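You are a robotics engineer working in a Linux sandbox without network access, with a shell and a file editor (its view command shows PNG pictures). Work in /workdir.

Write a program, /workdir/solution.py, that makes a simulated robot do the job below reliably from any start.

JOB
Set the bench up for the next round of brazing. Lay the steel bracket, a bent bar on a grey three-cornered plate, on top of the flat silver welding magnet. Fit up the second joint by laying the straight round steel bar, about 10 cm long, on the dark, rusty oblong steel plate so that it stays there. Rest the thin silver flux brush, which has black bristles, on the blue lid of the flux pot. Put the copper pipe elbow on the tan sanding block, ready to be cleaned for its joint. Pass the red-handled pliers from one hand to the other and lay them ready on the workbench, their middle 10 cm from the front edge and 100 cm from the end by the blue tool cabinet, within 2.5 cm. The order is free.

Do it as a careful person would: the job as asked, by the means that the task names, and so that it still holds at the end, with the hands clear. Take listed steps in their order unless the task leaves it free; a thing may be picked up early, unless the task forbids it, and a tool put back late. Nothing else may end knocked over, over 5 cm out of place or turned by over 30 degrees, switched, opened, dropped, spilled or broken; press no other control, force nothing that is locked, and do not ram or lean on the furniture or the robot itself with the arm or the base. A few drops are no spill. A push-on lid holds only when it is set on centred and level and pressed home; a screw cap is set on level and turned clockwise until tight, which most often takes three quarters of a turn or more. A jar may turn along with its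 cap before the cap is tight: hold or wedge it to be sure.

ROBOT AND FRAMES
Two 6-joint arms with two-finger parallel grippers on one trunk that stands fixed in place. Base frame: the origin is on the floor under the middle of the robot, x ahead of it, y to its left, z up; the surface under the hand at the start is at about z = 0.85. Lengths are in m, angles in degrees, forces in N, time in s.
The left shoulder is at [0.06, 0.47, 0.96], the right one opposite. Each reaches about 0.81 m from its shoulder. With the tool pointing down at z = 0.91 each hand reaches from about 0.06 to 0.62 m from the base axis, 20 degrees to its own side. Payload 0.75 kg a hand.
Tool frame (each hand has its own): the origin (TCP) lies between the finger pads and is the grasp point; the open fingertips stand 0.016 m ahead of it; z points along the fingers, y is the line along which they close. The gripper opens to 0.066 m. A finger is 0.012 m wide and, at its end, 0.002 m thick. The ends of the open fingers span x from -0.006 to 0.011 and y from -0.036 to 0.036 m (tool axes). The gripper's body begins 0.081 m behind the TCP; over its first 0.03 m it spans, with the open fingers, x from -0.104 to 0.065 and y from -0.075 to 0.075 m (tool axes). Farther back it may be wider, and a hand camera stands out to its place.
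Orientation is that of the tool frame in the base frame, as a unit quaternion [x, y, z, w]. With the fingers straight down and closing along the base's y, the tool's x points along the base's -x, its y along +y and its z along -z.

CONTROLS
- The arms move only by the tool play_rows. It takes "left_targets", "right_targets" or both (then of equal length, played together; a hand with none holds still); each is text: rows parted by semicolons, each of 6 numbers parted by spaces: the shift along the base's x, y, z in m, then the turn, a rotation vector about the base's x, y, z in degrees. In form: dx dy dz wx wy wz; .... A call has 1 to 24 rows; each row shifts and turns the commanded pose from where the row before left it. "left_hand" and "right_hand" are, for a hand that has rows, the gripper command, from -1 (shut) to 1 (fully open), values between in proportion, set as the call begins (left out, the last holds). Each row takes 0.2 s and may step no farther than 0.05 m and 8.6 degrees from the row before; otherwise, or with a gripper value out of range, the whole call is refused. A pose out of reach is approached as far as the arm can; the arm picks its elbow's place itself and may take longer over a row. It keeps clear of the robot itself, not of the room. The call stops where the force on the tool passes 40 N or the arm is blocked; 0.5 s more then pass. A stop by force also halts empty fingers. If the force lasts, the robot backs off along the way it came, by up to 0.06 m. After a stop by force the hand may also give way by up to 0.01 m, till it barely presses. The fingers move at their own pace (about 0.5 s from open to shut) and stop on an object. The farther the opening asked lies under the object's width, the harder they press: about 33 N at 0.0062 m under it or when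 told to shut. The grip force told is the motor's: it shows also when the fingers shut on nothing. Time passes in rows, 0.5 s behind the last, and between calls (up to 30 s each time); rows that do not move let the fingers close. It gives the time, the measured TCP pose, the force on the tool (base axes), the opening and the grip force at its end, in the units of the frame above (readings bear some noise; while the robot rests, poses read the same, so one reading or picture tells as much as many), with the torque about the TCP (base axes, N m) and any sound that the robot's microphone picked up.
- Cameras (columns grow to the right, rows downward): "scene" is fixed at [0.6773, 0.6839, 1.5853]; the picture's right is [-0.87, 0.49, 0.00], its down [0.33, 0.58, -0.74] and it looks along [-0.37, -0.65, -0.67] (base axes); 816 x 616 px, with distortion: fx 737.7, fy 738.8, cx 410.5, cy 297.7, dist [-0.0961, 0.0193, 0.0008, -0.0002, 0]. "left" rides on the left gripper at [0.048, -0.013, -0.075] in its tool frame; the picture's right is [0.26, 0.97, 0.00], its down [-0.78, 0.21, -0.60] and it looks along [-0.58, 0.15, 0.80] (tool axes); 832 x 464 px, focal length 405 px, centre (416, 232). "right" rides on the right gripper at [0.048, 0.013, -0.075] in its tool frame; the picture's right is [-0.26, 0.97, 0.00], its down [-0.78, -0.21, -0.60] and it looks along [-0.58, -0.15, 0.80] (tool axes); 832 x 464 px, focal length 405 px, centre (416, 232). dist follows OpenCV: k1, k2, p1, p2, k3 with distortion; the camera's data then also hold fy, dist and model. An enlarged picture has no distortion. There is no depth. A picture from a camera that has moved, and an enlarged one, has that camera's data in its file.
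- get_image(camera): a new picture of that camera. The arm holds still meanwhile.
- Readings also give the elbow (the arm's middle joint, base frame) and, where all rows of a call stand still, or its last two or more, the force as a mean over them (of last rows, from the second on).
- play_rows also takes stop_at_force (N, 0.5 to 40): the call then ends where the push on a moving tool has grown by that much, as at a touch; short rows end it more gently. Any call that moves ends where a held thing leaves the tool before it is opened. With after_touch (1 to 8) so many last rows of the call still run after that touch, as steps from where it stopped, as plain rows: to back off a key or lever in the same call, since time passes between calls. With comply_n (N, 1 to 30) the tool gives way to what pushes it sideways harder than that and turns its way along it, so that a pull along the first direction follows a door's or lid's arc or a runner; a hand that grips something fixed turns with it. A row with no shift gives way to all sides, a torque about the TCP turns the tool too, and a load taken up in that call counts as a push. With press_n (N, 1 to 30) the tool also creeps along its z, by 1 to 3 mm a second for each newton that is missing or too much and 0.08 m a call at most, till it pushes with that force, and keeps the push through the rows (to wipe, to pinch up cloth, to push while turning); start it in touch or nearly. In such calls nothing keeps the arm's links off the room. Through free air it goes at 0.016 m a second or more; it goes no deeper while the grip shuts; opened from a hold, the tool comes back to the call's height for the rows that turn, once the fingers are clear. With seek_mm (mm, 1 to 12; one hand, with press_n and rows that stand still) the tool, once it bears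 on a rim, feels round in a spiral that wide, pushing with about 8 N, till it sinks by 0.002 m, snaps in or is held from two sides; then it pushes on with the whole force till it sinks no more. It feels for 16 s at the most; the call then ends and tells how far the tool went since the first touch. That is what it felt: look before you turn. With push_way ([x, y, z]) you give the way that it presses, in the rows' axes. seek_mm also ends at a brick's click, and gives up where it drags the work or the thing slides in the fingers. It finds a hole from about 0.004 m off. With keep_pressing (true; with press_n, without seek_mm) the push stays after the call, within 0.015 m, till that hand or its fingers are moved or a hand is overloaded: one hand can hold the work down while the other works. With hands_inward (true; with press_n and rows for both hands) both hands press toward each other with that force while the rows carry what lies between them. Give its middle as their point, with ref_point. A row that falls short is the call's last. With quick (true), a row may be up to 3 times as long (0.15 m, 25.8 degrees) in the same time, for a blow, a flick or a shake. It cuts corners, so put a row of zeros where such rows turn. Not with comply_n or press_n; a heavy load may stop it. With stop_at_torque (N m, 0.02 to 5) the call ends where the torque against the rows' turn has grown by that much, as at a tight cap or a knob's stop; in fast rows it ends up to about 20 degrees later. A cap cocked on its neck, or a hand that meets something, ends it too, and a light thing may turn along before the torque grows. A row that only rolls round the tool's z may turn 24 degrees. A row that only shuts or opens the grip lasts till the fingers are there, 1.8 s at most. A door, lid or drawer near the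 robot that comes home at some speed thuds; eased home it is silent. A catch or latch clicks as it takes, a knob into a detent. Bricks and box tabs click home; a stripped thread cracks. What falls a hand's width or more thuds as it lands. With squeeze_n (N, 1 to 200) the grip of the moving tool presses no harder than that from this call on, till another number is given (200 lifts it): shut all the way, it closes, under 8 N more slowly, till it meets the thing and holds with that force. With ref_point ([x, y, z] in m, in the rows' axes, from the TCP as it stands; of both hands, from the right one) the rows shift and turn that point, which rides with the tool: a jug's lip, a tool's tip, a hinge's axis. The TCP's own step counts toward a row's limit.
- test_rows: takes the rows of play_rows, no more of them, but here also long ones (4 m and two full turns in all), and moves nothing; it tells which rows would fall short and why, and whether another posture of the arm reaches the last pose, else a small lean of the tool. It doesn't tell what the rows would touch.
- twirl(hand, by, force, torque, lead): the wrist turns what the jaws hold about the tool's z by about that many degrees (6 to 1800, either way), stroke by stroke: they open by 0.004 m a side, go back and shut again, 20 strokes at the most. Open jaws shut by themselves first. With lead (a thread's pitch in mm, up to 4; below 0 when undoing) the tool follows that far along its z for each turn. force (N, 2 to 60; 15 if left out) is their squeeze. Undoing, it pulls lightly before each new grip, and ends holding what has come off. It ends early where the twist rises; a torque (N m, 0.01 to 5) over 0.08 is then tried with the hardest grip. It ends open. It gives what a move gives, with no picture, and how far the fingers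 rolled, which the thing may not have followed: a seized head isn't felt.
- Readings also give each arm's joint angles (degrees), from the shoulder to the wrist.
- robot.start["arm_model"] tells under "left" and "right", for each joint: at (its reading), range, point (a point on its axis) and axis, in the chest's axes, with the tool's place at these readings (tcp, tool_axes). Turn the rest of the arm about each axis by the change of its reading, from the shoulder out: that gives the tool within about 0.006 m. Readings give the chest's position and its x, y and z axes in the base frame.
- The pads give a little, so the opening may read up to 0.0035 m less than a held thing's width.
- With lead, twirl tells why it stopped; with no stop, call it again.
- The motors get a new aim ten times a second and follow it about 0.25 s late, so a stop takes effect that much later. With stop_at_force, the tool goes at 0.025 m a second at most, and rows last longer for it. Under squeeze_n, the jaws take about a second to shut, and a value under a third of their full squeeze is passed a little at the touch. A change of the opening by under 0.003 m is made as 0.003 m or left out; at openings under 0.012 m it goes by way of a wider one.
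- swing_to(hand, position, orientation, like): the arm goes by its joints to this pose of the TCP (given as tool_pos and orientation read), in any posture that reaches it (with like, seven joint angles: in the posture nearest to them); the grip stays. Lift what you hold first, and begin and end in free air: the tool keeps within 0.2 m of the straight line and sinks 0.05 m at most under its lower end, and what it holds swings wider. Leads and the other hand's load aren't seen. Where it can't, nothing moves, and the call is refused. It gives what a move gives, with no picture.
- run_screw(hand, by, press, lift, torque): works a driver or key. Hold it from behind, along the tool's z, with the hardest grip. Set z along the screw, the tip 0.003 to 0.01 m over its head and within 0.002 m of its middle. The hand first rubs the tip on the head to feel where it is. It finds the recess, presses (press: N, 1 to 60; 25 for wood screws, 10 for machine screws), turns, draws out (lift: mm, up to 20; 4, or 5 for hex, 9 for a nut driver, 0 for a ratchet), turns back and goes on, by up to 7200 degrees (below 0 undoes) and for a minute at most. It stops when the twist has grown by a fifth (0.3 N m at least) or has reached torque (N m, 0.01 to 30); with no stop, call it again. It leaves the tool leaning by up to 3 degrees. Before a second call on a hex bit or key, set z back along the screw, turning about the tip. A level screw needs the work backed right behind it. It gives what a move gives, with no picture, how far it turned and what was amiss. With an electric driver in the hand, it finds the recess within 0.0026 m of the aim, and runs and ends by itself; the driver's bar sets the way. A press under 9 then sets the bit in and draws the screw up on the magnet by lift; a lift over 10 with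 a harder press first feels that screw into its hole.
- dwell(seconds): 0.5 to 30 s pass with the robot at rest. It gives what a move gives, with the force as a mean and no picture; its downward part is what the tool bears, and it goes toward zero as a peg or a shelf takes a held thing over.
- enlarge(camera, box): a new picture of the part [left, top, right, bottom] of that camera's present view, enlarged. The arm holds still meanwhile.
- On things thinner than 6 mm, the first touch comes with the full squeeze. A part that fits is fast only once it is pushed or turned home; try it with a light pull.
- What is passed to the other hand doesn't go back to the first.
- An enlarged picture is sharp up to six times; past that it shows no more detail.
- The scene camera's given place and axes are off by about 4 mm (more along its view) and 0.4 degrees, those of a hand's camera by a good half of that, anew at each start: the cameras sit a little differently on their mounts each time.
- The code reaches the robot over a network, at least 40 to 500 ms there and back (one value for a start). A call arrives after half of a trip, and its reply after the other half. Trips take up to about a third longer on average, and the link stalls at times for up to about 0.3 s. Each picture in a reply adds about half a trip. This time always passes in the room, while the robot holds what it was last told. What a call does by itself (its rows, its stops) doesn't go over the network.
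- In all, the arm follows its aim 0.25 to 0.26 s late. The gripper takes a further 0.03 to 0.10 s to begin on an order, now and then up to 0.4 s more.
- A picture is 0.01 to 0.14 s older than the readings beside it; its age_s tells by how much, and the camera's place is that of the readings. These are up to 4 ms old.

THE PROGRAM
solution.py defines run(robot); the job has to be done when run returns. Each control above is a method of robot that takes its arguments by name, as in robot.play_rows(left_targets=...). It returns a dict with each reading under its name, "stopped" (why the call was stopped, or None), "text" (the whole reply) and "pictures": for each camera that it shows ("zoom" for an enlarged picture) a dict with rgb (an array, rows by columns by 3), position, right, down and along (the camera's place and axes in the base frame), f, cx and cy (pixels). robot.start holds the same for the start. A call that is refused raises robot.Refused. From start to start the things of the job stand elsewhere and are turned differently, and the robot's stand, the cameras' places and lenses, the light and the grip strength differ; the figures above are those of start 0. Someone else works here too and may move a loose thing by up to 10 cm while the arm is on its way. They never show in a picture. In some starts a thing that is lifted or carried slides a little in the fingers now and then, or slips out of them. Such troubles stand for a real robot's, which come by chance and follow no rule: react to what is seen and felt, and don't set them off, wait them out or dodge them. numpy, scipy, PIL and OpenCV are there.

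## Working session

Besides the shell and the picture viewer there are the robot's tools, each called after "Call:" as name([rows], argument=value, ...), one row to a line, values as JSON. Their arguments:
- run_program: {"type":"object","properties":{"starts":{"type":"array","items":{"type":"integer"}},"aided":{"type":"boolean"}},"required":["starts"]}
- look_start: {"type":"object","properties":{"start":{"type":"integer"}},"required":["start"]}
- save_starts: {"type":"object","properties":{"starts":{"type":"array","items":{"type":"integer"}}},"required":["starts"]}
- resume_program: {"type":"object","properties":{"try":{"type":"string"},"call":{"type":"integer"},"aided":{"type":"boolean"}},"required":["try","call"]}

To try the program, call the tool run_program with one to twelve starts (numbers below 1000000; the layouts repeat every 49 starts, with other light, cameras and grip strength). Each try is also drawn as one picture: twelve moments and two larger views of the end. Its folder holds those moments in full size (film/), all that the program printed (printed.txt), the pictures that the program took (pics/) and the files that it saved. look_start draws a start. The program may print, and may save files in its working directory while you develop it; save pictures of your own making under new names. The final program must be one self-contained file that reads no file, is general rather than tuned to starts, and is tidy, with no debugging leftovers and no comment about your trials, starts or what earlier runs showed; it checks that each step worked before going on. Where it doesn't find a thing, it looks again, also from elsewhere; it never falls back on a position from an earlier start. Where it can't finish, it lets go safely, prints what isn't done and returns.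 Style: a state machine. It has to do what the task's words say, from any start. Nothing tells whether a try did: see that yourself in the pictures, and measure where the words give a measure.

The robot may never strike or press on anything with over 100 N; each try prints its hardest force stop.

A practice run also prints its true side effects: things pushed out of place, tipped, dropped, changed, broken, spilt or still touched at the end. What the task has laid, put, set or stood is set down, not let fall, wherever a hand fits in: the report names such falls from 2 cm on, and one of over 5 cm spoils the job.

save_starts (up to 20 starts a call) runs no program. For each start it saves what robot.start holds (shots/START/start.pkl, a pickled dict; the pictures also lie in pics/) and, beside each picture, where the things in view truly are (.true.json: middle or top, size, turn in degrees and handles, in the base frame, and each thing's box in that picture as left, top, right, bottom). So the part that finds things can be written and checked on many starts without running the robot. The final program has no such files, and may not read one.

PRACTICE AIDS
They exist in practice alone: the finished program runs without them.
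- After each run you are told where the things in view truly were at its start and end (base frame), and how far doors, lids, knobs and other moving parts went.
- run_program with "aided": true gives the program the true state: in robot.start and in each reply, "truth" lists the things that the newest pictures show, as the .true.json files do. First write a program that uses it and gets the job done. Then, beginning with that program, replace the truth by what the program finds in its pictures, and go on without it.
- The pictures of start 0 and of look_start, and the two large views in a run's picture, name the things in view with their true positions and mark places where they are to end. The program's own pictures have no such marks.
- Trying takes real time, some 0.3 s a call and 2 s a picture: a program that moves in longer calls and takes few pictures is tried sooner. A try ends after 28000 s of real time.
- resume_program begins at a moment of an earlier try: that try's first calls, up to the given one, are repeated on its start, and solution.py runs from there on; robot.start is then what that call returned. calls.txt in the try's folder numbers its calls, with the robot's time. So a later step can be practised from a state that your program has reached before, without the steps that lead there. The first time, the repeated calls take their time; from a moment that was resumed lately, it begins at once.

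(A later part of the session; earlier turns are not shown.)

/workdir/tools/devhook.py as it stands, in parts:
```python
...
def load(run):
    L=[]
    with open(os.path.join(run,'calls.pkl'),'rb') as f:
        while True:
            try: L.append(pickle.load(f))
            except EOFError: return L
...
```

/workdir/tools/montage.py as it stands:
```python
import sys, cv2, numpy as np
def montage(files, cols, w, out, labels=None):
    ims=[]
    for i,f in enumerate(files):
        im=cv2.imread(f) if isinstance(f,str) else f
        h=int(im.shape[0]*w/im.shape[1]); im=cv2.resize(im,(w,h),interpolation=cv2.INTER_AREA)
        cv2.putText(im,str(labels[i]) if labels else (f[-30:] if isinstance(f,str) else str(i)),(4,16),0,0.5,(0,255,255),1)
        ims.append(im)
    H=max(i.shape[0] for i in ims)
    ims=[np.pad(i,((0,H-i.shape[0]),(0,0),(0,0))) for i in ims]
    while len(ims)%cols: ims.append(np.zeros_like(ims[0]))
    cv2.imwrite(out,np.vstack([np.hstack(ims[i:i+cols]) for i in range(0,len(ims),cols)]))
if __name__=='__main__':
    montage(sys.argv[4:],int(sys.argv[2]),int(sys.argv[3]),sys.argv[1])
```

```bash
cd /workdir && sed -n 330,600p src/p1_vision.py; cat tools/devhook.py; cat build.sh src/dev.py
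```

```text
            if fix.area > 30e-4 and fix.share > 0.55:
                return fix
        return None


# ---------------------------------------------------------------------------------------------
# Shapes, in mm in the thing's own frame: the origin lies under its middle, on what bears it.

@dataclass
class Part:
    """Stretches of an outline, four probes to each, and balls (x, y, z, radius) that fill it."""
    colour: str
    points: np.ndarray
    along: np.ndarray       # a rod's direction: its outline lies beside the axis as it is seen
    outward: np.ndarray     # the fixed direction across a slab's edge or a rod's end
    inner: np.ndarray
    outer: np.ndarray
    weight: np.ndarray
    mate: np.ndarray        # how many stretches on the one lies that has to show with it
    balls: np.ndarray


def probes_along(corners, spacing):
    """Evenly spaced points and directions along a line of corners, in groups of four."""
    run = np.r_[0, np.cumsum(np.linalg.norm(np.diff(corners, axis=0), axis=1))]
    count = 4 * max(1, round(run[-1] / (4 * spacing)))
    marks = np.linspace(0, run[-1], count + 1)
    ends = np.stack([np.interp(marks, run, axis) for axis in corners.T], -1)
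    return ((ends[1:] + ends[:-1]) / 2).reshape(-1, 4, 3), unit(np.diff(ends, axis=0)).reshape(-1, 4, 3)


def rod(colour, corners, radius, ends=(), spacing=2.5, sides=(1, -1), paired=False):
    """A round bar. If its sides are paired, a stretch counts only as far as both of them show."""
    corners, radius = np.array(corners, float) * MM, radius * MM
    points, along = probes_along(corners, spacing * MM)
    ones, inner = np.ones(len(points)), radius - 2 * MM if radius > 5 * MM else 0.3 * radius
    rows = [(points, side * along, 0 * along, ones * inner, ones * (radius + 1.5 * MM), ones * spacing / 2.5,
             ones * side * len(points) * paired) for side in sides]
    for end in ends:
        outward = along[end, end] * (1 if end else -1)
        across = np.linspace(-0.4, 0.4, 4)[:, None] * radius * np.cross(UP, outward)
        rows.append(((corners[end] + across)[None], np.zeros((1, 4, 3)), np.tile(outward, (1, 4, 1)),
                     [-2.5 * MM], [2.5 * MM + 0.4 * radius], [2.0], [0]))
    axis = probes_along(corners, 2.5 * MM)[0].reshape(-1, 3)
    return Part(colour, *(np.concatenate(column) for column in zip(*rows)),
                np.c_[axis, np.full(len(axis), radius)])


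def slab(colour, corners, top, spacing=2.5):
    """A flat top with its corners given counter-clockwise."""
    corners = np.c_[corners, np.full(len(corners), top)] * MM
    points, along = probes_along(np.r_[corners, corners[:1]], spacing * MM)
    outline, count = (corners[:, :2] / MM).astype(np.float32), len(points)
    (x0, y0), (x1, y1) = outline.min(0), outline.max(0)
    inside = [(x, y, top) for x in np.arange(x0, x1, 2 * spacing) for y in np.arange(y0, y1, 2 * spacing)
              if cv2.pointPolygonTest(outline, (float(x), float(y)), False) > 0]
    filling = np.r_[points.reshape(-1, 3), np.array(inside) * MM]
    return Part(colour, points, 0 * along, np.cross(along, UP), np.full(count, -2 * MM),
                np.full(count, 2 * MM), np.ones(count), np.zeros(count), np.c_[filling, np.zeros(len(filling))])


def oblong(length, width):
    return np.array([(-1, -1), (1, -1), (1, 1), (-1, 1)]) * (length / 2, width / 2)


def circle(radius):
    angles = np.radians(np.arange(0, 360, 15))
    return radius * np.c_[np.cos(angles), np.sin(angles)]


def at_height(z, corners):
    return [(x, y, z) for x, y in corners]


@dataclass
class Grip:
    """A place for the fingertips, the direction in which they close and the width found there."""
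    point: tuple
    closing: float
    width: float
    opening: float
    cost: float = 0.0


@dataclass(eq=False)
class Shape:
    name: str
    parts: list
    top: float              # height, in m
    level: float            # height at which it is searched for, in m
    period: float = 360.0   # it looks the same after this turn
    middle: tuple = (0, 0)  # the point that is laid on, or that is laid on it
    grips: list = field(default_factory=list)
    flare: float = 0.0      # how much wider it is taken to be per height, above 0.2 m

    def __post_init__(self):
        for key in ("points", "along", "outward", "inner", "outer", "weight", "mate", "balls"):
            setattr(self, key, np.concatenate([getattr(part, key) for part in self.parts]))
        self.mate = self.mate.astype(int) + np.arange(len(self.mate))
        self.colours = np.concatenate([[part.colour] * len(part.weight) for part in self.parts])
        self.radius = np.hypot(*self.balls[:, :2].T).max() + self.balls[:, 3].max()
        self.middle = np.r_[self.middle, 0] * MM
        self.half = round(self.radius / MM) + 60
        free = np.ones((2 * self.half + 1,) * 2, np.uint8)
        for part in self.parts:
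            balls = (part.balls / MM + (self.half, self.half, 0, 0)).round().astype(np.int32)
            if not balls[:, 3].any():
                cv2.fillConvexPoly(free, cv2.convexHull(balls[:, :2].copy()), 0)
            for x, y, _, radius in balls.tolist():
                cv2.circle(free, (x, y), radius, 0, -1)
        outside, inside = (cv2.distanceTransform(mask, cv2.DIST_L2, 5) for mask in (free, 1 - free))
        self.distances = (outside - inside).T * MM

    def beside(self, pose, points):
        """How far points lie outside the thing's footprint; below 0 they lie within it."""
        local = (points - pose[:3, 3]) @ pose[:3, :2] / MM
        cells = local.round().clip(-self.half, self.half).astype(int)
        beyond = np.linalg.norm(local - cells, axis=-1) * MM
        return self.distances[cells[:, 0] + self.half, cells[:, 1] + self.half] + beyond

    def gaps(self, pose, points):
        """How far points are from the column in which the thing lies."""
        height = points[:, 2] - pose[2, 3]
        beside = self.beside(pose, points) - self.flare * np.maximum(height - 0.2, 0)
        above = height - self.top
        return np.where(np.minimum(beside, above) > 0, np.hypot(beside, above), np.maximum(beside, above))

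    def solids(self, pose):
        """Convex sets of points that cover the thing."""
        covers = []
        for part in self.parts:
            corners = (part.balls[:, None, :3] + part.balls[:, None, 3:] * STAR).reshape(-1, 3) * (1, 1, 0)
            covers.append(carry(pose, np.r_[corners, corners + self.top * UP]))
        return covers

    def evidence(self, view, poses):
        """For each pose and stretch of outline: how clearly it shows, and whether it is in view."""
        turn = poses[:, :3, :3].transpose(0, 2, 1)
        points, along, outward = (array.reshape(-1, 3) @ turn
                                  for array in (self.points, self.along, self.outward))
        points = points + poses[:, None, :3, 3]
        outward = outward + unit(np.cross(along, points - view.position))
        tones, shown = [], True
        for offset in (self.inner, self.outer):
            tone, seen = view.sample(points + outward * np.repeat(offset, 4)[:, None])
            tones.append(tone.reshape(len(poses), -1, 4, 3).mean(2))
            shown = shown & seen.reshape(len(poses), -1, 4).all(2)
        contrast = np.linalg.norm((tones[0] - tones[1]) * (1.0, 2.5, 3.0), axis=-1)
        fill = np.zeros_like(contrast)
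        for colour in set(self.colours):
            mine = self.colours == colour
            fill[:, mine] = colour_match(tones[0][:, mine], colour)
        clearness = contrast / (contrast + 0.25) * (0.2 + 0.8 * fill) + 1e-6
        return 2 / (1 / clearness + 1 / clearness[:, self.mate]), shown & shown[:, self.mate]

    def rate(self, views, poses):
        """Merit for choosing among poses, mean clearness and the share of the outline in view."""
        total, shown = 0.0, 1e-6
        for view in views:
            clearness, seen = self.evidence(view, poses)
            total, shown = total + (clearness * seen) @ self.weight, shown + seen @ self.weight
        return (total - 0.3 * shown) / self.weight.sum(), total / shown, shown / self.weight.sum()

    def fit(self, views, pose, reach, twists=None):
        """The best pose near the given one; it may move by mixtures of the unit twists."""
        if twists is None:
            twists = np.array([[1, 0, 0, 0, 0, 0], [0, 1, 0, 0, 0, 0], [0, 0, 0, 0, 0, 1 / self.radius]])
        step = 2 * MM
        count = max(1, round(reach / step))
        while step > 0.2 * MM:
            moves = np.array(list(itertools.product(range(-count, count + 1), repeat=len(twists))))
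            moves = moves[np.argsort(np.abs(moves).sum(1))] * step @ twists
            poses = np.tile(pose, (len(moves), 1, 1))
            poses[:, :3, :3] = Rotation.from_rotvec(moves[:, 3:]).as_matrix() @ pose[:3, :3]
            poses[:, :3, 3] += moves[:, :3]
            merit, clearness, share = self.rate(views, poses)
            best = merit.argmax()
            pose, count = poses[best], 1
            step *= 0.85 if best else 0.5
        return Sighting(pose, merit[best], clearness[best], share[best])

    def candidates(self, view, area, z, count):
        """Poses on a level plane at which the thing's main colour has about its outline."""
        step, part = 2 * MM, self.parts[0]
        top = view.from_above(area, step, z + self.level)
        colour = cv2.GaussianBlur(colour_match(top.tone, part.colour) * top.seen, (0, 0), 0.7)
        mine = self.colours == part.colour
        across = (self.outward + np.cross(self.along, UP))[mine]
        inner = self.points[mine] + across * self.inner[mine, None, None]
        outer = self.points[mine] + across * (self.outer[mine, None, None] + 4 * MM)
        half = int(self.radius / step) + 6
        yaws = np.arange(0, self.period, np.clip(np.degrees(5 * MM / self.radius), 3, 10))
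        fits = []
        for yaw in yaws:
            kernel = np.zeros((2 * half + 1,) * 2, np.float32)
            for points, sign in ((inner, 1.0), (outer, -0.8)):
                cells = (points.reshape(-1, 3) @ spin("z", yaw).T / step).round().astype(int) + half
                np.add.at(kernel, (cells[:, 0], cells[:, 1]), sign / len(cells))
            fits.append(cv2.filter2D(colour, -1, kernel, borderType=cv2.BORDER_CONSTANT))
        fits, places, found = np.array(fits), top.points(z + self.level), []
        while len(found) < count and fits.max() > 0.15:
            turn, row, column = np.unravel_index(fits.argmax(), fits.shape)
            found.append(lying(*places[row, column, :2], z, yaws[turn]))
            alike = np.abs(wrap(yaws - yaws[turn], self.period)) < 25
            fits[alike, max(row - 8, 0):row + 9, max(column - 8, 0):column + 9] = 0
        return found

    def search(self, views, area, z=BENCH_Z, count=8):
        """The best sighting within an area, or None."""
        poses = [pose for view in views for pose in self.candidates(view, area, z, count)]
        sightings = [self.fit(views, pose, 4 * MM) for pose in poses]
        return max(sightings, key=lambda sighting: sighting.merit, default=None)


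@dataclass
class Sighting:
    pose: np.ndarray
    merit: float
    clearness: float
    share: float


BRACKET = Shape(
    "bracket",
    [rod("dull", at_height(6, [(-5, 43), (21.6, 35.6), (39.6, 29), (53, 20.3), (60, 11.9), (62, 4.4),
                               (59, -3.2), (51.6, -8.6), (30.6, -16), (0.6, -28), (-30, -39)]), 3.5),
     slab("dull", [(-64.5, 52.4), (-63, 25.4), (-56.4, -10.7), (-46.5, -42), (-39.3, -53.3),
                   (-23.4, -9.2), (-4, 44)], 3)],
    top=11 * MM, level=5 * MM, middle=(-6, 4),
    grips=[Grip((2, -28.5), 111.5, 7, 24), Grip((14, -22.7), 111.5, 7, 26, 0.4),
           Grip((16, 37.2), 73, 7, 24, 0.8)])
BAR = Shape(
    "round bar", [rod("steel", at_height(3, [(-49.5, 0), (49.5, 0)]), 3, (0, -1), 6, paired=True)],
    top=6 * MM, level=3 * MM, period=180,
    grips=[Grip((0, 0), 90, 6, 26), Grip((-18, 0), 90, 6, 26, 1.0), Grip((18, 0), 90, 6, 26, 1.0)])
BRUSH = Shape(
    "flux brush",
    [rod("steel", at_height(3.5, [(-75, 0), (53, 0)]), 3.5, (0,), 5, paired=True),
     rod("black", at_height(3.5, [(55, 0), (75, 0)]), 4.5, (-1,))],
    top=7 * MM, level=3.5 * MM, middle=(-2, 0),
    grips=[Grip((-2, 0), 90, 7, 26), Grip((-18, 0), 90, 7, 26, 1.0), Grip((14, 0), 90, 7, 26, 1.0)])
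ELBOW = Shape(
    "copper elbow",
    [rod("copper", at_height(12.5, [(11.5, 24), (11.5, 3)]), 12.2, spacing=1.3),
     rod("copper", at_height(12.5, [(-3, -11.5), (-24, -11.5)]), 12.2, spacing=1.3),
     rod("copper", at_height(12.5, [(11.5, 3), (11.3, -1), (10.5, -3.5), (7.7, -7.7), (3.5, -10.5), (1, -11.3),
                                    (-3, -11.5)]), 11, sides=(1,))],
    top=25 * MM, level=12.5 * MM, middle=(1, -1),
    grips=[Grip((11.5, 16), 0, 25, 44), Grip((-16, -11.5), 90, 25, 44), Grip((4.5, -4.5), 135, 30, 52, 3.0)])
PLIERS = Shape(
    "pliers",
    [rod("red", at_height(8, [(-86, 20.5), (-53, 21.3), (-23, 19.2), (14, 14)]), 6.5, (0,)),
     rod("red", at_height(8, [(-86, -20.5), (-53, -21.3), (-23, -19.2), (14, -14)]), 6.5, (0,)),
     slab("steel", [(32, -11), (68, -12), (86, -6.5), (86, 6.5), (68, 12), (32, 11)], 13)],
    top=16 * MM, level=8 * MM, middle=(0, -4),
    grips=[Grip((-25, 0), 90, 51, 66), Grip((-42, 0), 90, 54, 66, 0.6), Grip((48, 0), 90, 24, 50)])
MAGNET = Shape(
    "welding magnet",
    [slab("steel", [(-69, 48.5), (-41.4, -48.6), (-32.4, -53.4), (68.5, -45.5), (63.9, -2.1),
                    (-17.4, 53.4)], 21)],
    top=21 * MM, level=21 * MM, middle=(-3, -4))
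PLATE = Shape("steel plate", [slab("steel", oblong(100, 75), 3)], top=3 * MM, level=3 * MM, period=180)
LID = Shape("flux pot", [slab("blue", circle(36.5), 49)], top=49 * MM, level=49 * MM, period=1)
BLOCK = Shape("sanding block", [slab("tan", oblong(109, 61), 30)], top=30 * MM, level=30 * MM, period=180)
BRICK = Shape("fire brick", [slab("pale", oblong(230, 114), 64, 4)], top=66 * MM, level=64 * MM, period=180)
TORCH = Shape(
    "gas torch",
    [slab("orange", circle(36), 2), rod("orange", [(0, 0, 5), (0, 0, 45)], 36.5),
     rod("orange", [(0, 0, 160), (0, 0, 225)], 36.5)],
    top=0.48, level=20 * MM, period=1, flare=0.35)
"""Dev only: records the calls, logs the program's inner steps, replays a recorded try."""
import pickle, time, os, traceback, numpy as np, cv2
class Recorder:
    def __init__(s, robot):
        s._r=robot; s.start=robot.start; s.Refused=robot.Refused; s.n=0; s.t=0; s.truth={}
        s._f=open('calls.pkl','wb'); pickle.dump(('start',{},robot.start),s._f)
        for t in robot.start.get('truth',[]): s.truth[t['name']]=t
    def __getattr__(s,name):
        fn=getattr(s._r,name)
        def call(**k):
            s.n+=1
            try: r=fn(**k)
            except s.Refused as e: pickle.dump((name,k,str(e)),s._f); raise
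            pickle.dump((name,k,r),s._f); s._f.flush(); s.t=r.get('time',s.t)
            for t in r.get('truth') or []: s.truth[t['name']]=t
            return r
        return call
def load(run):
    L=[]
    with open(os.path.join(run,'calls.pkl'),'rb') as f:
        while True:
            try: L.append(pickle.load(f))
            except EOFError: return L
class Done(BaseException): pass
class Replay:
    class Refused(Exception): pass
    def __init__(s,run,upto=10**9):
        s.L=load(run); s.start=s.L[0][2]; s.n=0; s.t=0; s.upto=upto; s.truth={}
    def __getattr__(s,name):
        def call(**k):
            s.n+=1
            if s.n>=min(len(s.L),s.upto) or s.L[s.n][0]!=name: raise Done(f'replay ends at {s.n}: {name}')
            r=s.L[s.n][2]
            if isinstance(r,str): raise s.Refused(r)
            s.t=r.get('time',s.t)
            for t in r.get('truth') or []: s.truth[t['name']]=t
            return r
        return call
def draw(G,view,items):
    t=view.tone; rgb=np.exp(np.dstack([t[...,0]-t[...,2]-.11,t[...,0],t[...,0]+t[...,1]+.25])+4.85)-4
    im=np.ascontiguousarray((rgb*(.55+.45*view.seen[...,None])).clip(0,255).astype(np.uint8))
    for sh,pose in items:
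        p=G['carry'](pose,sh.points.reshape(-1,3)); o=(sh.outward.reshape(-1,3)@pose[:3,:3].T+G['unit'](np.cross(sh.along.reshape(-1,3)@pose[:3,:3].T,p-view.position)))
        p=p+o*np.repeat((sh.inner+sh.outer)/2+.0007*sh.along[:,0].any(1),4)[:,None]
        for u,v in view.project(p[::2]): cv2.circle(im,(int(u),int(v)),1,(0,255,0),-1)
    return im
def instrument(G,robot,out):
    f=open(os.path.join(out,'log.txt'),'w'); os.makedirs(os.path.join(out,'fit'),exist_ok=True); t0=time.process_time()
    def log(*a): print('%d|'%robot.n,*a,file=f,flush=True)
    G['_log']=log
    mm=lambda v:' '.join('%.1f'%(x*1000) for x in v); dg=lambda v:' '.join('%.1f'%x for x in np.degrees(v))
    P=lambda p:'(%s y%.0f)'%(mm(p[:3,3]-[0,0,.85]),G['yaw_of'](p))
    def wrap(cls,name,after=None,before=None):
        if not hasattr(G[cls],name): return
        old=getattr(G[cls],name)
        def new(self,*a,**k):
            b=before(self,*a,**k) if before else None
            r=old(self,*a,**k)
            if after: after(self,r,b,*a,**k)
            return r
        new.__name__=name; setattr(G[cls],name,new)
    for st in 'map_bench survey search choose measure_bench approach pick hand_over deliver set_down inspect recover finish'.split():
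        wrap('Job',st,before=lambda self,st=st:(G.__setitem__('_job',self),G.__setitem__('_state',st),log('== %s t=%.0f cpu=%.0f'%(st,robot.t,time.process_time()-t0))))
    def desc(g):
        p=g.hold; return '%s g%d t%d l%d o%d'%(g.arm.side[0],g.shape.grips.index(g.grip),round(np.degrees(np.arctan2(-p[2,0],-p[2,2]))),round(np.degrees(np.arcsin(p[2,1]))),g.opening*1000)
    wrap('Job','plan_for',lambda s,r,b,sh:log('plan',sh.name,r and '%.1f %s > %s %s'%(r.cost,desc(r.grasp),r.taker and desc(r.taker),P(r.place))))
    wrap('Job','measure_bench',lambda s,r,b:log('goal',s.planner.goal,'scene err',(s.calibration.values[:6]).round(1)))
    wrap('Job','map_bench',lambda s,r,b:log('front',s.planner.front))
    wrap('View','edge',lambda s,r,b,*a:log(' edge',r))
    wrap('Grain','register',lambda s,r,b,v,p,d:log(' reg doubt %.1f h %.0f'%(d,(v.position[2]-.85)*1000),r and 'area %.0f share %.2f sd %s'%(r.area*1e4,r.share,mm(np.sqrt(np.diag(r.spread))[:3]))))
    wrap('Calibration','learn',lambda s,r,b,arm,c,fix:log(' learn',arm.side[0],r,'moved',mm(G['twist_between'](b,arm.pose)[:3]),'/',dg(G['twist_between'](b,arm.pose)[3:]),' left',mm((fix.view.pose@np.linalg.inv(c)@arm.reading)[:3,3]-arm.pose[:3,3])),lambda s,arm,c,fix:arm.pose)
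    wrap('Arm','touch_down',lambda s,r,b,g,*a:log(' touch',s.side[0],'off',mm(s.pose[:3,3]-g[:3,3]),'/',dg(G['twist_between'](g,s.pose)[3:]),'F',s.readings[s.side+'_contact_force'],'calls',robot.n-b),lambda s,g,*a:robot.n)
    wrap('Arm','set_opening',lambda s,r,b,o:log(' grip',s.side[0],'%.0f -> %.1f'%(o*1000,s.width*1000),s.readings[s.side+'_grasp_force']) if o==0 else None)
    cnt=[0]
    def save(eyes,sh,views,pose):
        for v in views:
            cnt[0]+=1; im=draw(G,v,[(sh,pose)] if pose is not None else [])
            cv2.imwrite(os.path.join(out,'fit','%03d_%03d_%s.jpg'%(robot.n,cnt[0],sh.name.split()[-1])),im)
    def followed(s,r,b,sh,views,*a):
        log(' follow',sh.name,'moved %.1f'%(r*1000),P(s.things[sh])); save(s,sh,views,s.things[sh])
    wrap('Eyes','follow',followed)
    wrap('Eyes','look_again',lambda s,r,b,sh,v:log('  again',sh.name,'c%.2f s%.2f d%.1f'%(r.clearness,r.share,np.linalg.norm((r.pose-s.things[sh])[:3,3])*1000)) if len(v)>1 or v[0].distortion is None or r.clearness<.55 else None)
    wrap('Shape','search',lambda s,r,b,v,area,z=.85,*a:log('  search',s.name,r and 'c%.2f s%.2f m%.2f %s'%(r.clearness,r.share,r.merit,P(r.pose))) if r and r.clearness>.4 else None)
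    def fitted(s,r,b,views,pose,reach,twists=None):
        if twists is not None:
            tw=G['twist_between'](pose,r.pose); log(' inhand',s.name,'c%.2f s%.2f'%(r.clearness,r.share),mm(tw[:3]@pose[:3,:3]),'/',dg(tw[3:]@pose[:3,:3])); save(None,s,views,r.pose)
    wrap('Shape','fit',fitted)
    vf=open(os.path.join(out,'views.pkl'),'wb')
    def keep(s,r,b,*a):
        job=G['_job']; ld=job.load
        pickle.dump(dict(n=robot.n,t00=r.tone[5,5].copy(),seen=np.packbits(r.seen>0),pose=r.pose,things={k.name:v.copy() for k,v in s.things.items()},
            load=ld and (ld.shape.name,ld.arm.side,ld.hold,ld.arm.pose),truth=dict(robot.truth),state=G.get('_state')),vf); vf.flush()
    wrap('Eyes','hand',keep); wrap('Eyes','scene',keep)
    old=G['Mishap'].__init__
    def init(self,*a): log('!! MISHAP',*a); old(self,*a)
    G['Mishap'].__init__=init
def run(G,plain,robot):
    rec=Recorder(robot); instrument(G,rec,'.')
    try: plain(rec)
    except Exception: traceback.print_exc(); G['_log'](traceback.format_exc())
    if G['_job'].planner.goal is not None: print('goal',G['_job'].planner.goal.round(4),'calls',rec.n)
if __name__=='__main__':
    import sys
    src=open(sys.argv[3] if len(sys.argv)>3 else '/workdir/tools/sol.py').read().split('# ---- dev hook')[0]
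    import types; m=types.ModuleType('solx'); sys.modules['solx']=m; G=m.__dict__; exec(src,G)
    r=Replay(sys.argv[1],int(sys.argv[2]) if len(sys.argv)>2 else 10**9); os.system('rm -rf /tmp/rp; mkdir -p /tmp/rp'); instrument(G,r,'/tmp/rp')
    try: G['run'](r)
    except Done as e: print(e)
#!/bin/sh
# build.sh [dev]: joins the parts into solution.py
cd /workdir; cat src/p1_vision.py src/p2_motion.py src/p3_plan.py src/p4_job.py > solution.py
[ "$1" = dev ] && cat src/dev.py >> solution.py
cat src/p1_vision.py src/p2_motion.py src/p3_plan.py src/p4_job.py > tools/sol.py
python3 -c "import ast;ast.parse(open('/workdir/solution.py').read())"; wc -l solution.py


# ---- dev hook ----
import pickle as _pickle, time as _time, os as _os, sys as _sys
_sys.path.insert(0, '/workdir/tools')
import devhook as _devhook
_plain_run = run
def run(robot):
    _devhook.run(globals(), _plain_run, robot)
```

```bash
cd /workdir && ls runs | tail -20; grep -v "reg doubt\|learn\|again\|search" runs/011_start5/log.txt | cut -c1-170 | head -220
```

```text
005_start0
006_start0
006_start1
006_start16
006_start6
007_start27
008_start0
009_start0
009_start1
009_start2
010_start0
010_start1
011_start12
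011_start2
011_start3
011_start4
011_start5
011_start6
011_start7
011_start8
0| == map_bench t=0 cpu=0
13|  edge 0.19999999999999998
17| front 0.19999999999999998
17| == choose t=30 cpu=23
17| plan bracket 1.6 r g0 t0 l0 o24 > None (433.6 -95.4 21.0 y-99)
17| == approach t=30 cpu=24
21|  follow bracket moved 2.8 (263.9 -105.0 0.0 y-123)
21| == pick t=45 cpu=25
24|  follow bracket moved 0.5 (263.9 -104.9 0.0 y-123)
30|  touch r off -1.1 -1.1 1.4 / -0.5 -0.3 0.4 F [0.7, 0.1, 15.5] calls 6
31|  grip r 0 -> 5.6 20.4
32| == deliver t=60 cpu=25
38|  inhand bracket c0.25 s0.83 -1.4 -3.4 -4.4 / 1.0 -2.5 -0.0
38|  follow welding magnet moved 58.8 (492.7 -69.0 0.0 y-92)
43|  inhand bracket c0.26 s0.72 1.5 -2.0 4.5 / -0.3 0.8 0.0
43|  follow welding magnet moved 51.7 (541.4 -64.5 0.0 y-90)
43| !! MISHAP the welding magnet cannot be reached with this grasp
43| == recover t=71 cpu=29
52|  touch r off 0.8 0.5 1.4 / -0.4 -0.1 -0.1 F [1.2, 3.3, 16.4] calls 5
56| == survey t=92 cpu=30
70| == choose t=95 cpu=35
70| plan bracket 2.7 r g0 t12 l0 o24 > None (490.7 -75.3 21.0 y-93)
70| == approach t=95 cpu=36
73|  follow bracket moved 1.9 (264.4 -103.6 0.0 y-123)
73| == pick t=106 cpu=37
76|  follow bracket moved 2.0 (263.4 -104.6 0.0 y-123)
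81|  touch r off 1.0 0.3 1.4 / 0.5 -0.2 -0.2 F [2.8, 1.0, 18.3] calls 5
82|  grip r 0 -> 5.6 20.0
83| == deliver t=119 cpu=37
88|  inhand bracket c0.22 s0.77 5.7 -2.0 1.6 / 1.2 -2.9 0.0
88|  follow welding magnet moved 57.6 (541.9 -51.5 0.0 y-81)
93|  inhand bracket c0.21 s0.77 -2.8 -4.0 2.8 / -0.1 0.2 -0.0
93|  follow welding magnet moved 1.6 (542.2 -51.2 0.0 y-82)
93| == set_down t=130 cpu=40
98| !! MISHAP the right arm stopped: stopped in row 2 (right hand): the held thing left the tool; the commanded pose is now the measured one
98| == recover t=138 cpu=40
98| == recover t=138 cpu=40
100| == survey t=142 cpu=40
112| == choose t=146 cpu=46
112| plan bracket 5.3 r g0 t-34 l0 o24 > None (540.9 -52.2 21.0 y-101)
112| == approach t=146 cpu=48
117|  follow bracket moved 2.6 (462.2 -73.4 0.0 y-64)
117| == pick t=162 cpu=50
120|  follow bracket moved 0.6 (462.3 -73.4 0.0 y-64)
125|  touch r off 0.0 0.0 2.1 / 0.5 0.5 0.0 F [-1.7, -2.3, 8.2] calls 5
126|  grip r 0 -> 5.6 20.0
127| == deliver t=177 cpu=50
129| !! MISHAP the right arm stopped: stopped in row 9 (right hand): the held thing left the tool; the commanded pose is now the measured one
129| == recover t=182 cpu=50
129| == recover t=182 cpu=50
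131| == survey t=186 cpu=50
146| == choose t=192 cpu=60
146| plan bracket 5.4 l g1 t42 l0 o26 > None (522.4 -37.0 21.0 y-85)
146| == approach t=192 cpu=63
149|  follow bracket moved 3.3 (448.4 -65.3 0.0 y-55)
149| == pick t=211 cpu=64
153|  follow bracket moved 2.2 (448.4 -67.3 0.0 y-55)
157|  touch l off 0.8 -0.1 3.3 / -0.1 -0.1 0.0 F [0.4, -5.9, 9.1] calls 4
158|  grip l 0 -> 5.6 19.9
159| == deliver t=224 cpu=65
162| !! MISHAP the left arm stopped: stopped in row 2 (left hand): the held thing left the tool; the commanded pose is now the measured one
162| == recover t=230 cpu=65
162| == recover t=230 cpu=65
164| == survey t=234 cpu=65
175| == choose t=237 cpu=72
175| plan bracket None
175| plan round bar 0.3 l g0 t0 l0 o26 > None (429.0 317.8 3.0 y126)
175| == approach t=237 cpu=88
180|  follow round bar moved 3.3 (374.4 176.8 0.0 y158)
180| == pick t=267 cpu=88
183|  follow round bar moved 1.1 (373.9 177.2 0.0 y158)
187|  touch l off 0.2 0.0 3.9 / 0.2 -0.5 -0.9 F [1.9, -0.4, 15.4] calls 4
188|  grip l 0 -> 5.0 19.8
189| == deliver t=279 cpu=89
194|  inhand round bar c0.56 s0.29 -5.7 -5.7 4.6 / -0.0 -5.4 0.0
194|  follow steel plate moved 2.4 (429.5 319.1 0.0 y85)
194| == set_down t=284 cpu=90
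198|  touch l off 0.4 0.0 3.9 / -0.3 -0.3 -0.0 F [-4.5, 2.8, 11.3] calls 4
202| == inspect t=295 cpu=90
207|  follow steel plate moved 2.7 (430.4 318.0 0.0 y87)
207|  follow round bar moved 4.6 (429.0 320.8 3.0 y130)
207| == survey t=302 cpu=91
208| == choose t=302 cpu=91
208| plan bracket None
208| plan copper elbow 0.5 l g1 t12 l0 o44 > None (483.0 71.7 30.0 y-36)
208| == approach t=302 cpu=108
211|  follow copper elbow moved 2.7 (519.9 213.9 0.0 y-52)
211| == pick t=324 cpu=108
215|  follow copper elbow moved 2.4 (519.2 213.9 0.0 y-55)
219|  touch l off 2.1 2.3 3.8 / 0.4 -0.4 -0.2 F [-6.8, 3.2, 9.8] calls 4
220|  grip l 0 -> 23.9 20.2
221| == deliver t=336 cpu=109
226|  inhand copper elbow c0.70 s0.84 1.4 5.7 -3.9 / 0.0 2.0 0.0
226|  follow sanding block moved 4.4 (482.5 72.5 0.0 y12)
226| == set_down t=341 cpu=110
230|  touch l off -0.2 -0.5 3.7 / -0.8 -0.0 0.7 F [1.2, -1.2, 6.6] calls 4
233| == inspect t=351 cpu=110
238|  follow sanding block moved 3.6 (481.6 70.1 0.0 y13)
238|  follow copper elbow moved 9.7 (485.5 71.9 30.0 y-27)
238| == survey t=357 cpu=111
239| == choose t=357 cpu=111
239| plan bracket None
239| == measure_bench t=357 cpu=125
249|  edge None
251|  edge None
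253|  edge 0.795
253|  edge None
253|  edge 0.2
253| goal [ 0.3        -0.20512961  0.85      ] scene err [ 0.5 -0.7 -0.2 -0.5 -1.1 -1.4]
253| == choose t=388 cpu=128
253| plan bracket None
253| plan pliers 2.2 r g2 t-12 l0 o50 > l g1 t42 l0 o66 (303.1 -202.6 0.0 y-50)
253| == approach t=388 cpu=143
257|  follow pliers moved 1.6 (455.6 -307.3 0.0 y0)
257| == pick t=414 cpu=144
260|  follow pliers moved 0.0 (455.6 -307.3 0.0 y0)
265|  touch r off 0.3 0.8 2.2 / 0.5 0.1 0.1 F [8.9, 3.3, 14.3] calls 5
266|  grip r 0 -> 22.9 20.4
267| == hand_over t=427 cpu=145
276|  inhand pliers c0.44 s1.26 -5.7 2.3 -1.5 / -0.0 0.9 -0.0
279|  grip l 0 -> 0.0 15.8
279| !! MISHAP the left hand has not got the pliers
279| == recover t=445 cpu=145
290|  touch r off -1.0 1.8 1.6 / 0.2 0.3 -0.3 F [2.1, 1.1, 10.2] calls 5
293| == survey t=468 cpu=145
296| == choose t=472 cpu=146
296| plan bracket None
296| plan pliers 2.2 r g2 t-12 l0 o50 > l g1 t42 l0 o66 (303.1 -202.6 0.0 y-50)
296| == approach t=472 cpu=162
299|  follow pliers moved 4.8 (455.0 -306.9 0.0 y3)
299| == pick t=492 cpu=163
302|  follow pliers moved 0.0 (455.0 -306.9 0.0 y3)
307|  touch r off -0.3 2.8 2.0 / 0.4 0.1 0.4 F [14.1, 4.8, 16.8] calls 5
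308|  grip r 0 -> 22.9 20.4
309| == hand_over t=506 cpu=163
318|  inhand pliers c0.45 s1.29 -3.3 -0.0 -6.7 / 0.0 2.1 -0.0
321|  grip l 0 -> 0.0 15.7
321| !! MISHAP the left hand has not got the pliers
321| == recover t=524 cpu=164
332|  touch r off -0.7 -0.1 1.9 / 0.2 -0.1 -0.3 F [7.3, 0.9, 14.0] calls 5
335| == survey t=547 cpu=164
338| == choose t=551 cpu=165
338| plan bracket None
338| plan pliers 2.2 r g2 t-12 l0 o50 > l g1 t42 l0 o66 (303.1 -202.6 0.0 y-50)
338| == approach t=551 cpu=181
341|  follow pliers moved 8.0 (456.6 -309.6 0.0 y6)
341| == pick t=572 cpu=181
344|  follow pliers moved 0.0 (456.6 -309.6 0.0 y6)
349|  touch r off 0.1 2.0 2.2 / 0.1 0.2 0.3 F [4.0, 0.7, 13.5] calls 5
350|  grip r 0 -> 23.2 20.2
351| == hand_over t=585 cpu=182
360|  inhand pliers c0.44 s1.28 -2.8 1.9 -2.8 / 0.0 0.6 -0.0
363|  grip l 0 -> 0.0 15.9
363| !! MISHAP the left hand has not got the pliers
363| == recover t=603 cpu=183
375|  touch r off 2.3 -1.3 1.9 / -0.1 -0.3 0.0 F [14.3, 6.1, 16.7] calls 6
378| == survey t=627 cpu=183
381| == choose t=631 cpu=183
381| plan bracket None
381| plan pliers 2.2 r g2 t-12 l0 o50 > l g1 t42 l0 o66 (303.1 -202.6 0.0 y-50)
381| == approach t=631 cpu=199
384|  follow pliers moved 7.0 (458.7 -312.9 0.0 y8)
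384| == pick t=651 cpu=199
387|  follow pliers moved 0.0 (458.7 -312.9 0.0 y8)
392|  touch r off 0.3 0.4 2.1 / -0.2 -0.4 0.6 F [5.0, 0.4, 13.9] calls 5
393|  grip r 0 -> 22.9 20.4
394| == hand_over t=664 cpu=200
403|  inhand pliers c0.44 s1.28 -3.7 0.9 -5.7 / -0.0 4.1 0.0
406|  grip l 0 -> 0.0 15.3
406| !! MISHAP the left hand has not got the pliers
406| == recover t=682 cpu=201
417|  touch r off 0.2 0.7 1.9 / 0.3 0.2 -0.1 F [6.0, 2.3, 13.1] calls 5
420| == survey t=704 cpu=201
423| == choose t=708 cpu=201
423| plan bracket None
423| plan pliers 2.2 r g2 t-12 l0 o50 > l g1 t42 l0 o66 (303.1 -202.6 0.0 y-50)
423| == approach t=708 cpu=216
426|  follow pliers moved 7.8 (460.1 -314.9 0.0 y11)
426| == pick t=729 cpu=217
429|  follow pliers moved 0.0 (460.1 -314.9 0.0 y11)
434|  touch r off 0.2 -2.3 2.0 / -0.3 0.1 0.3 F [0.3, 0.9, 12.4] calls 5
435|  grip r 0 -> 22.9 19.6
436| == hand_over t=742 cpu=217
437| !! MISHAP the right arm stopped: stopped in row 3 (right hand): the held thing left the tool; the commanded pose is now the measured one
437| == recover t=744 cpu=218
437| == recover t=744 cpu=218
439| == survey t=748 cpu=218
451| == choose t=752 cpu=224
451| plan bracket None
451| plan pliers 2.2 r g2 t-12 l0 o50 > l g1 t42 l0 o66 (303.1 -202.6 0.0 y-50)
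451| == approach t=752 cpu=240
454|  follow pliers moved 1.8 (477.6 -317.0 0.0 y15)
454| == pick t=780 cpu=241
457|  follow pliers moved 0.0 (477.6 -317.0 0.0 y15)
463|  touch r off 2.1 -0.2 2.1 / 0.1 -0.5 0.0 F [12.0, 6.1, 15.0] calls 6
464|  grip r 0 -> 23.2 19.8
465| == hand_over t=794 cpu=241
474|  inhand pliers c0.44 s1.28 -3.2 1.6 -4.4 / 0.0 0.6 0.0
477|  grip l 0 -> 0.0 14.1
477| !! MISHAP the left hand has not got the pliers
477| == recover t=812 cpu=242
488|  touch r off 0.1 -0.1 2.0 / -0.0 0.3 -0.2 F [-0.2, -0.4, 11.3] calls 5
491| == survey t=836 cpu=242
494| == choose t=840 cpu=243
494| plan bracket None
494| plan pliers 2.2 r g2 t-12 l0 o50 > l g1 t42 l0 o66 (303.1 -202.6 0.0 y-50)
494| == approach t=840 cpu=264
497|  follow pliers moved 5.1 (478.7 -319.0 0.0 y17)
497| == pick t=866 cpu=265
500|  follow pliers moved 0.0 (478.7 -319.0 0.0 y17)
506|  touch r off 0.9 -1.2 2.2 / 0.1 0.0 -0.7 F [10.6, 4.0, 16.0] calls 6
507|  grip r 0 -> 23.2 19.5
508| == hand_over t=880 cpu=265
517|  inhand pliers c0.44 s1.28 -3.6 1.9 -4.4 / 0.0 1.0 -0.0
520|  grip l 0 -> 0.0 14.0
520| !! MISHAP the left hand has not got the pliers
520| == recover t=899 cpu=266
531|  touch r off -0.0 -0.9 2.2 / -0.4 0.2 0.1 F [10.1, 1.0, 10.9] calls 5
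534| == survey t=922 cpu=266
537| == choose t=926 cpu=267
```

```bash
cd /workdir && cat runs/011_start5/printed.txt | cut -c1-220 | head -60; python3 - <<'E'
import sys; sys.path.insert(0,'tools')
from devhook import load
L=load('runs/011_start5')
for n in (24,37,38,42,43,70,87,88,92,93,100,112,146,175):
    name,k,r=L[n]
    if isinstance(r,dict) and r.get('truth'):
        for t in r['truth']:
            if 'bracket' in t['name'] or 'magnet' in t['name']: print(n,name,{a:b for a,b in t.items() if a!='box'})
E
```

```text
deliver: the welding magnet cannot be reached with this grasp
set_down: the right arm stopped: stopped in row 2 (right hand): the held thing left the tool; the commanded pose is now the measured one
deliver: the right arm stopped: stopped in row 9 (right hand): the held thing left the tool; the commanded pose is now the measured one
deliver: the left arm stopped: stopped in row 2 (left hand): the held thing left the tool; the commanded pose is now the measured one
hand_over: the left hand has not got the pliers
hand_over: the left hand has not got the pliers
hand_over: the left hand has not got the pliers
hand_over: the left hand has not got the pliers
hand_over: the right arm stopped: stopped in row 3 (right hand): the held thing left the tool; the commanded pose is now the measured one
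hand_over: the left hand has not got the pliers
hand_over: the left hand has not got the pliers
hand_over: the left hand has not got the pliers
hand_over: the left hand has not got the pliers
hand_over: the left hand has not got the pliers
hand_over: the left hand has not got the pliers
Not done: bracket, pliers
goal [ 0.3    -0.2051  0.85  ] calls 741
24 get_image {'name': 'brazed steel bracket', 'centre': [0.266, -0.101, 0.855], 'size': [0.129, 0.107, 0.012], 'yaw': -123.0, 'tilt': 0, 'foot_top_z': [0.849, 0.861]}
24 get_image {'name': 'welding magnet top', 'top': [0.44, -0.088, 0.871], 'size': [0.12, 0.08], 'yaw': -120.0}
24 get_image {'name': 'welding magnet', 'centre': [0.444, -0.091, 0.861], 'size': [0.138, 0.106, 0.021], 'yaw': -90.0, 'tilt': 0, 'foot_top_z': [0.85, 0.871]}
37 get_image {'name': 'brazed steel bracket', 'centre': [0.417, -0.073, 0.888], 'size': [0.129, 0.107, 0.012], 'yaw': -89.0, 'tilt': 55, 'foot_top_z': [0.828, 0.949]}
37 get_image {'name': 'welding magnet top', 'top': [0.488, -0.065, 0.871], 'size': [0.12, 0.08], 'yaw': -123.0}
37 get_image {'name': 'welding magnet', 'centre': [0.491, -0.068, 0.861], 'size': [0.138, 0.106, 0.021], 'yaw': -93.0, 'tilt': 0, 'foot_top_z': [0.85, 0.872]}
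38 enlarge {'name': 'brazed steel bracket', 'centre': [0.417, -0.073, 0.887], 'size': [0.129, 0.107, 0.012], 'yaw': -89.0, 'tilt': 53, 'foot_top_z': [0.828, 0.947]}
38 enlarge {'name': 'welding magnet top', 'top': [0.489, -0.065, 0.871], 'size': [0.12, 0.08], 'yaw': -123.0}
38 enlarge {'name': 'welding magnet', 'centre': [0.493, -0.069, 0.861], 'size': [0.138, 0.106, 0.021], 'yaw': -93.0, 'tilt': 0, 'foot_top_z': [0.85, 0.871]}
42 get_image {'name': 'brazed steel bracket', 'centre': [0.469, -0.059, 0.89], 'size': [0.129, 0.107, 0.012], 'yaw': -84.0, 'tilt': 58, 'foot_top_z': [0.829, 0.951]}
42 get_image {'name': 'welding magnet top', 'top': [0.537, -0.06, 0.871], 'size': [0.12, 0.08], 'yaw': -120.0}
42 get_image {'name': 'welding magnet', 'centre': [0.541, -0.063, 0.861], 'size': [0.138, 0.106, 0.021], 'yaw': -90.0, 'tilt': 0, 'foot_top_z': [0.85, 0.871]}
43 enlarge {'name': 'brazed steel bracket', 'centre': [0.469, -0.059, 0.89], 'size': [0.129, 0.107, 0.012], 'yaw': -84.0, 'tilt': 58, 'foot_top_z': [0.829, 0.951]}
43 enlarge {'name': 'welding magnet top', 'top': [0.537, -0.06, 0.871], 'size': [0.12, 0.08], 'yaw': -120.0}
43 enlarge {'name': 'welding magnet', 'centre': [0.541, -0.063, 0.861], 'size': [0.138, 0.106, 0.021], 'yaw': -90.0, 'tilt': 0, 'foot_top_z': [0.85, 0.871]}
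70 enlarge {'name': 'brazed steel bracket', 'centre': [0.266, -0.1, 0.855], 'size': [0.129, 0.107, 0.012], 'yaw': -123.0, 'tilt': 0, 'foot_top_z': [0.849, 0.861]}
70 enlarge {'name': 'welding magnet top', 'top': [0.497, -0.068, 0.871], 'size': [0.12, 0.08], 'yaw': -104.0}
87 get_image {'name': 'brazed steel bracket', 'centre': [0.473, -0.058, 0.892], 'size': [0.129, 0.107, 0.012], 'yaw': -81.0, 'tilt': 63, 'foot_top_z': [0.83, 0.953]}
87 get_image {'name': 'welding magnet top', 'top': [0.538, -0.049, 0.871], 'size': [0.12, 0.08], 'yaw': -112.0}
87 get_image {'name': 'welding magnet', 'centre': [0.542, -0.052, 0.861], 'size': [0.138, 0.106, 0.021], 'yaw': -83.0, 'tilt': 0, 'foot_top_z': [0.85, 0.872]}
88 enlarge {'name': 'brazed steel bracket', 'centre': [0.473, -0.058, 0.892], 'size': [0.129, 0.107, 0.012], 'yaw': -81.0, 'tilt': 63, 'foot_top_z': [0.83, 0.953]}
88 enlarge {'name': 'welding magnet top', 'top': [0.538, -0.049, 0.871], 'size': [0.12, 0.08], 'yaw': -112.0}
88 enlarge {'name': 'welding magnet', 'centre': [0.542, -0.052, 0.861], 'size': [0.138, 0.106, 0.021], 'yaw': -83.0, 'tilt': 0, 'foot_top_z': [0.85, 0.872]}
92 get_image {'name': 'brazed steel bracket', 'centre': [0.492, -0.062, 0.893], 'size': [0.129, 0.107, 0.012], 'yaw': -82.0, 'tilt': 94, 'foot_top_z': [0.822, 0.965]}
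92 get_image {'name': 'welding magnet top', 'top': [0.538, -0.049, 0.871], 'size': [0.12, 0.08], 'yaw': -112.0}
92 get_image {'name': 'welding magnet', 'centre': [0.542, -0.052, 0.861], 'size': [0.138, 0.106, 0.021], 'yaw': -82.0, 'tilt': 0, 'foot_top_z': [0.85, 0.871]}
93 enlarge {'name': 'brazed steel bracket', 'centre': [0.492, -0.062, 0.894], 'size': [0.129, 0.107, 0.012], 'yaw': -82.0, 'tilt': 94, 'foot_top_z': [0.823, 0.965]}
93 enlarge {'name': 'welding magnet top', 'top': [0.538, -0.049, 0.871], 'size': [0.12, 0.08], 'yaw': -112.0}
93 enlarge {'name': 'welding magnet', 'centre': [0.542, -0.052, 0.861], 'size': [0.138, 0.106, 0.021], 'yaw': -82.0, 'tilt': 0, 'foot_top_z': [0.85, 0.871]}
100 play_rows {'name': 'brazed steel bracket', 'centre': [0.496, -0.06, 0.896], 'size': [0.129, 0.107, 0.012], 'yaw': -77.0, 'tilt': 83, 'foot_top_z': [0.827, 0.964]}
100 play_rows {'name': 'welding magnet top', 'top': [0.547, -0.046, 0.871], 'size': [0.12, 0.08], 'yaw': -111.0}
100 play_rows {'name': 'welding magnet', 'centre': [0.551, -0.048, 0.861], 'size': [0.138, 0.106, 0.021], 'yaw': -82.0, 'tilt': 0, 'foot_top_z': [0.85, 0.871]}
112 enlarge {'name': 'brazed steel bracket', 'centre': [0.463, -0.071, 0.855], 'size': [0.129, 0.107, 0.012], 'yaw': -64.0, 'tilt': 1, 'foot_top_z': [0.849, 0.862]}
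112 enlarge {'name': 'welding magnet top', 'top': [0.547, -0.046, 0.871], 'size': [0.12, 0.08], 'yaw': -111.0}
146 enlarge {'name': 'brazed steel bracket', 'centre': [0.449, -0.063, 0.856], 'size': [0.129, 0.107, 0.012], 'yaw': -54.0, 'tilt': 2, 'foot_top_z': [0.848, 0.864]}
146 enlarge {'name': 'welding magnet top', 'top': [0.527, -0.029, 0.871], 'size': [0.12, 0.08], 'yaw': -95.0}
175 enlarge {'name': 'brazed steel bracket', 'centre': [0.491, -0.025, 0.872], 'size': [0.129, 0.107, 0.012], 'yaw': -67.0, 'tilt': 170, 'foot_top_z': [0.853, 0.891]}
175 enlarge {'name': 'welding magnet top', 'top': [0.527, -0.028, 0.871], 'size': [0.12, 0.08], 'yaw': -95.0}
```

```bash
cd /workdir && ls runs/011_start5/fit | head -40; ls runs/011_start5; python3 tools/montage.py /tmp/m.png 3 640 runs/011_start5/fit/024* runs/011_start5/fit/038* runs/011_start5/fit/043*
```

```text
021_001_bracket.jpg
024_002_bracket.jpg
038_003_bracket.jpg
038_004_bracket.jpg
038_005_magnet.jpg
038_006_magnet.jpg
043_007_bracket.jpg
043_008_bracket.jpg
043_009_magnet.jpg
043_010_magnet.jpg
073_011_bracket.jpg
076_012_bracket.jpg
088_013_bracket.jpg
088_014_bracket.jpg
088_015_magnet.jpg
088_016_magnet.jpg
093_017_bracket.jpg
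093_018_bracket.jpg
093_019_magnet.jpg
093_020_magnet.jpg
117_021_bracket.jpg
120_022_bracket.jpg
149_023_bracket.jpg
153_024_bracket.jpg
180_025_bar.jpg
183_026_bar.jpg
194_027_bar.jpg
194_028_bar.jpg
194_029_plate.jpg
194_030_plate.jpg
207_031_plate.jpg
207_032_plate.jpg
207_033_bar.jpg
207_034_bar.jpg
211_035_elbow.jpg
215_036_elbow.jpg
226_037_elbow.jpg
226_038_elbow.jpg
226_039_block.jpg
226_040_block.jpg
calls.pkl
calls.txt
film
film.png
fit
log.txt
pics
printed.txt
solution.py
views.pkl
```

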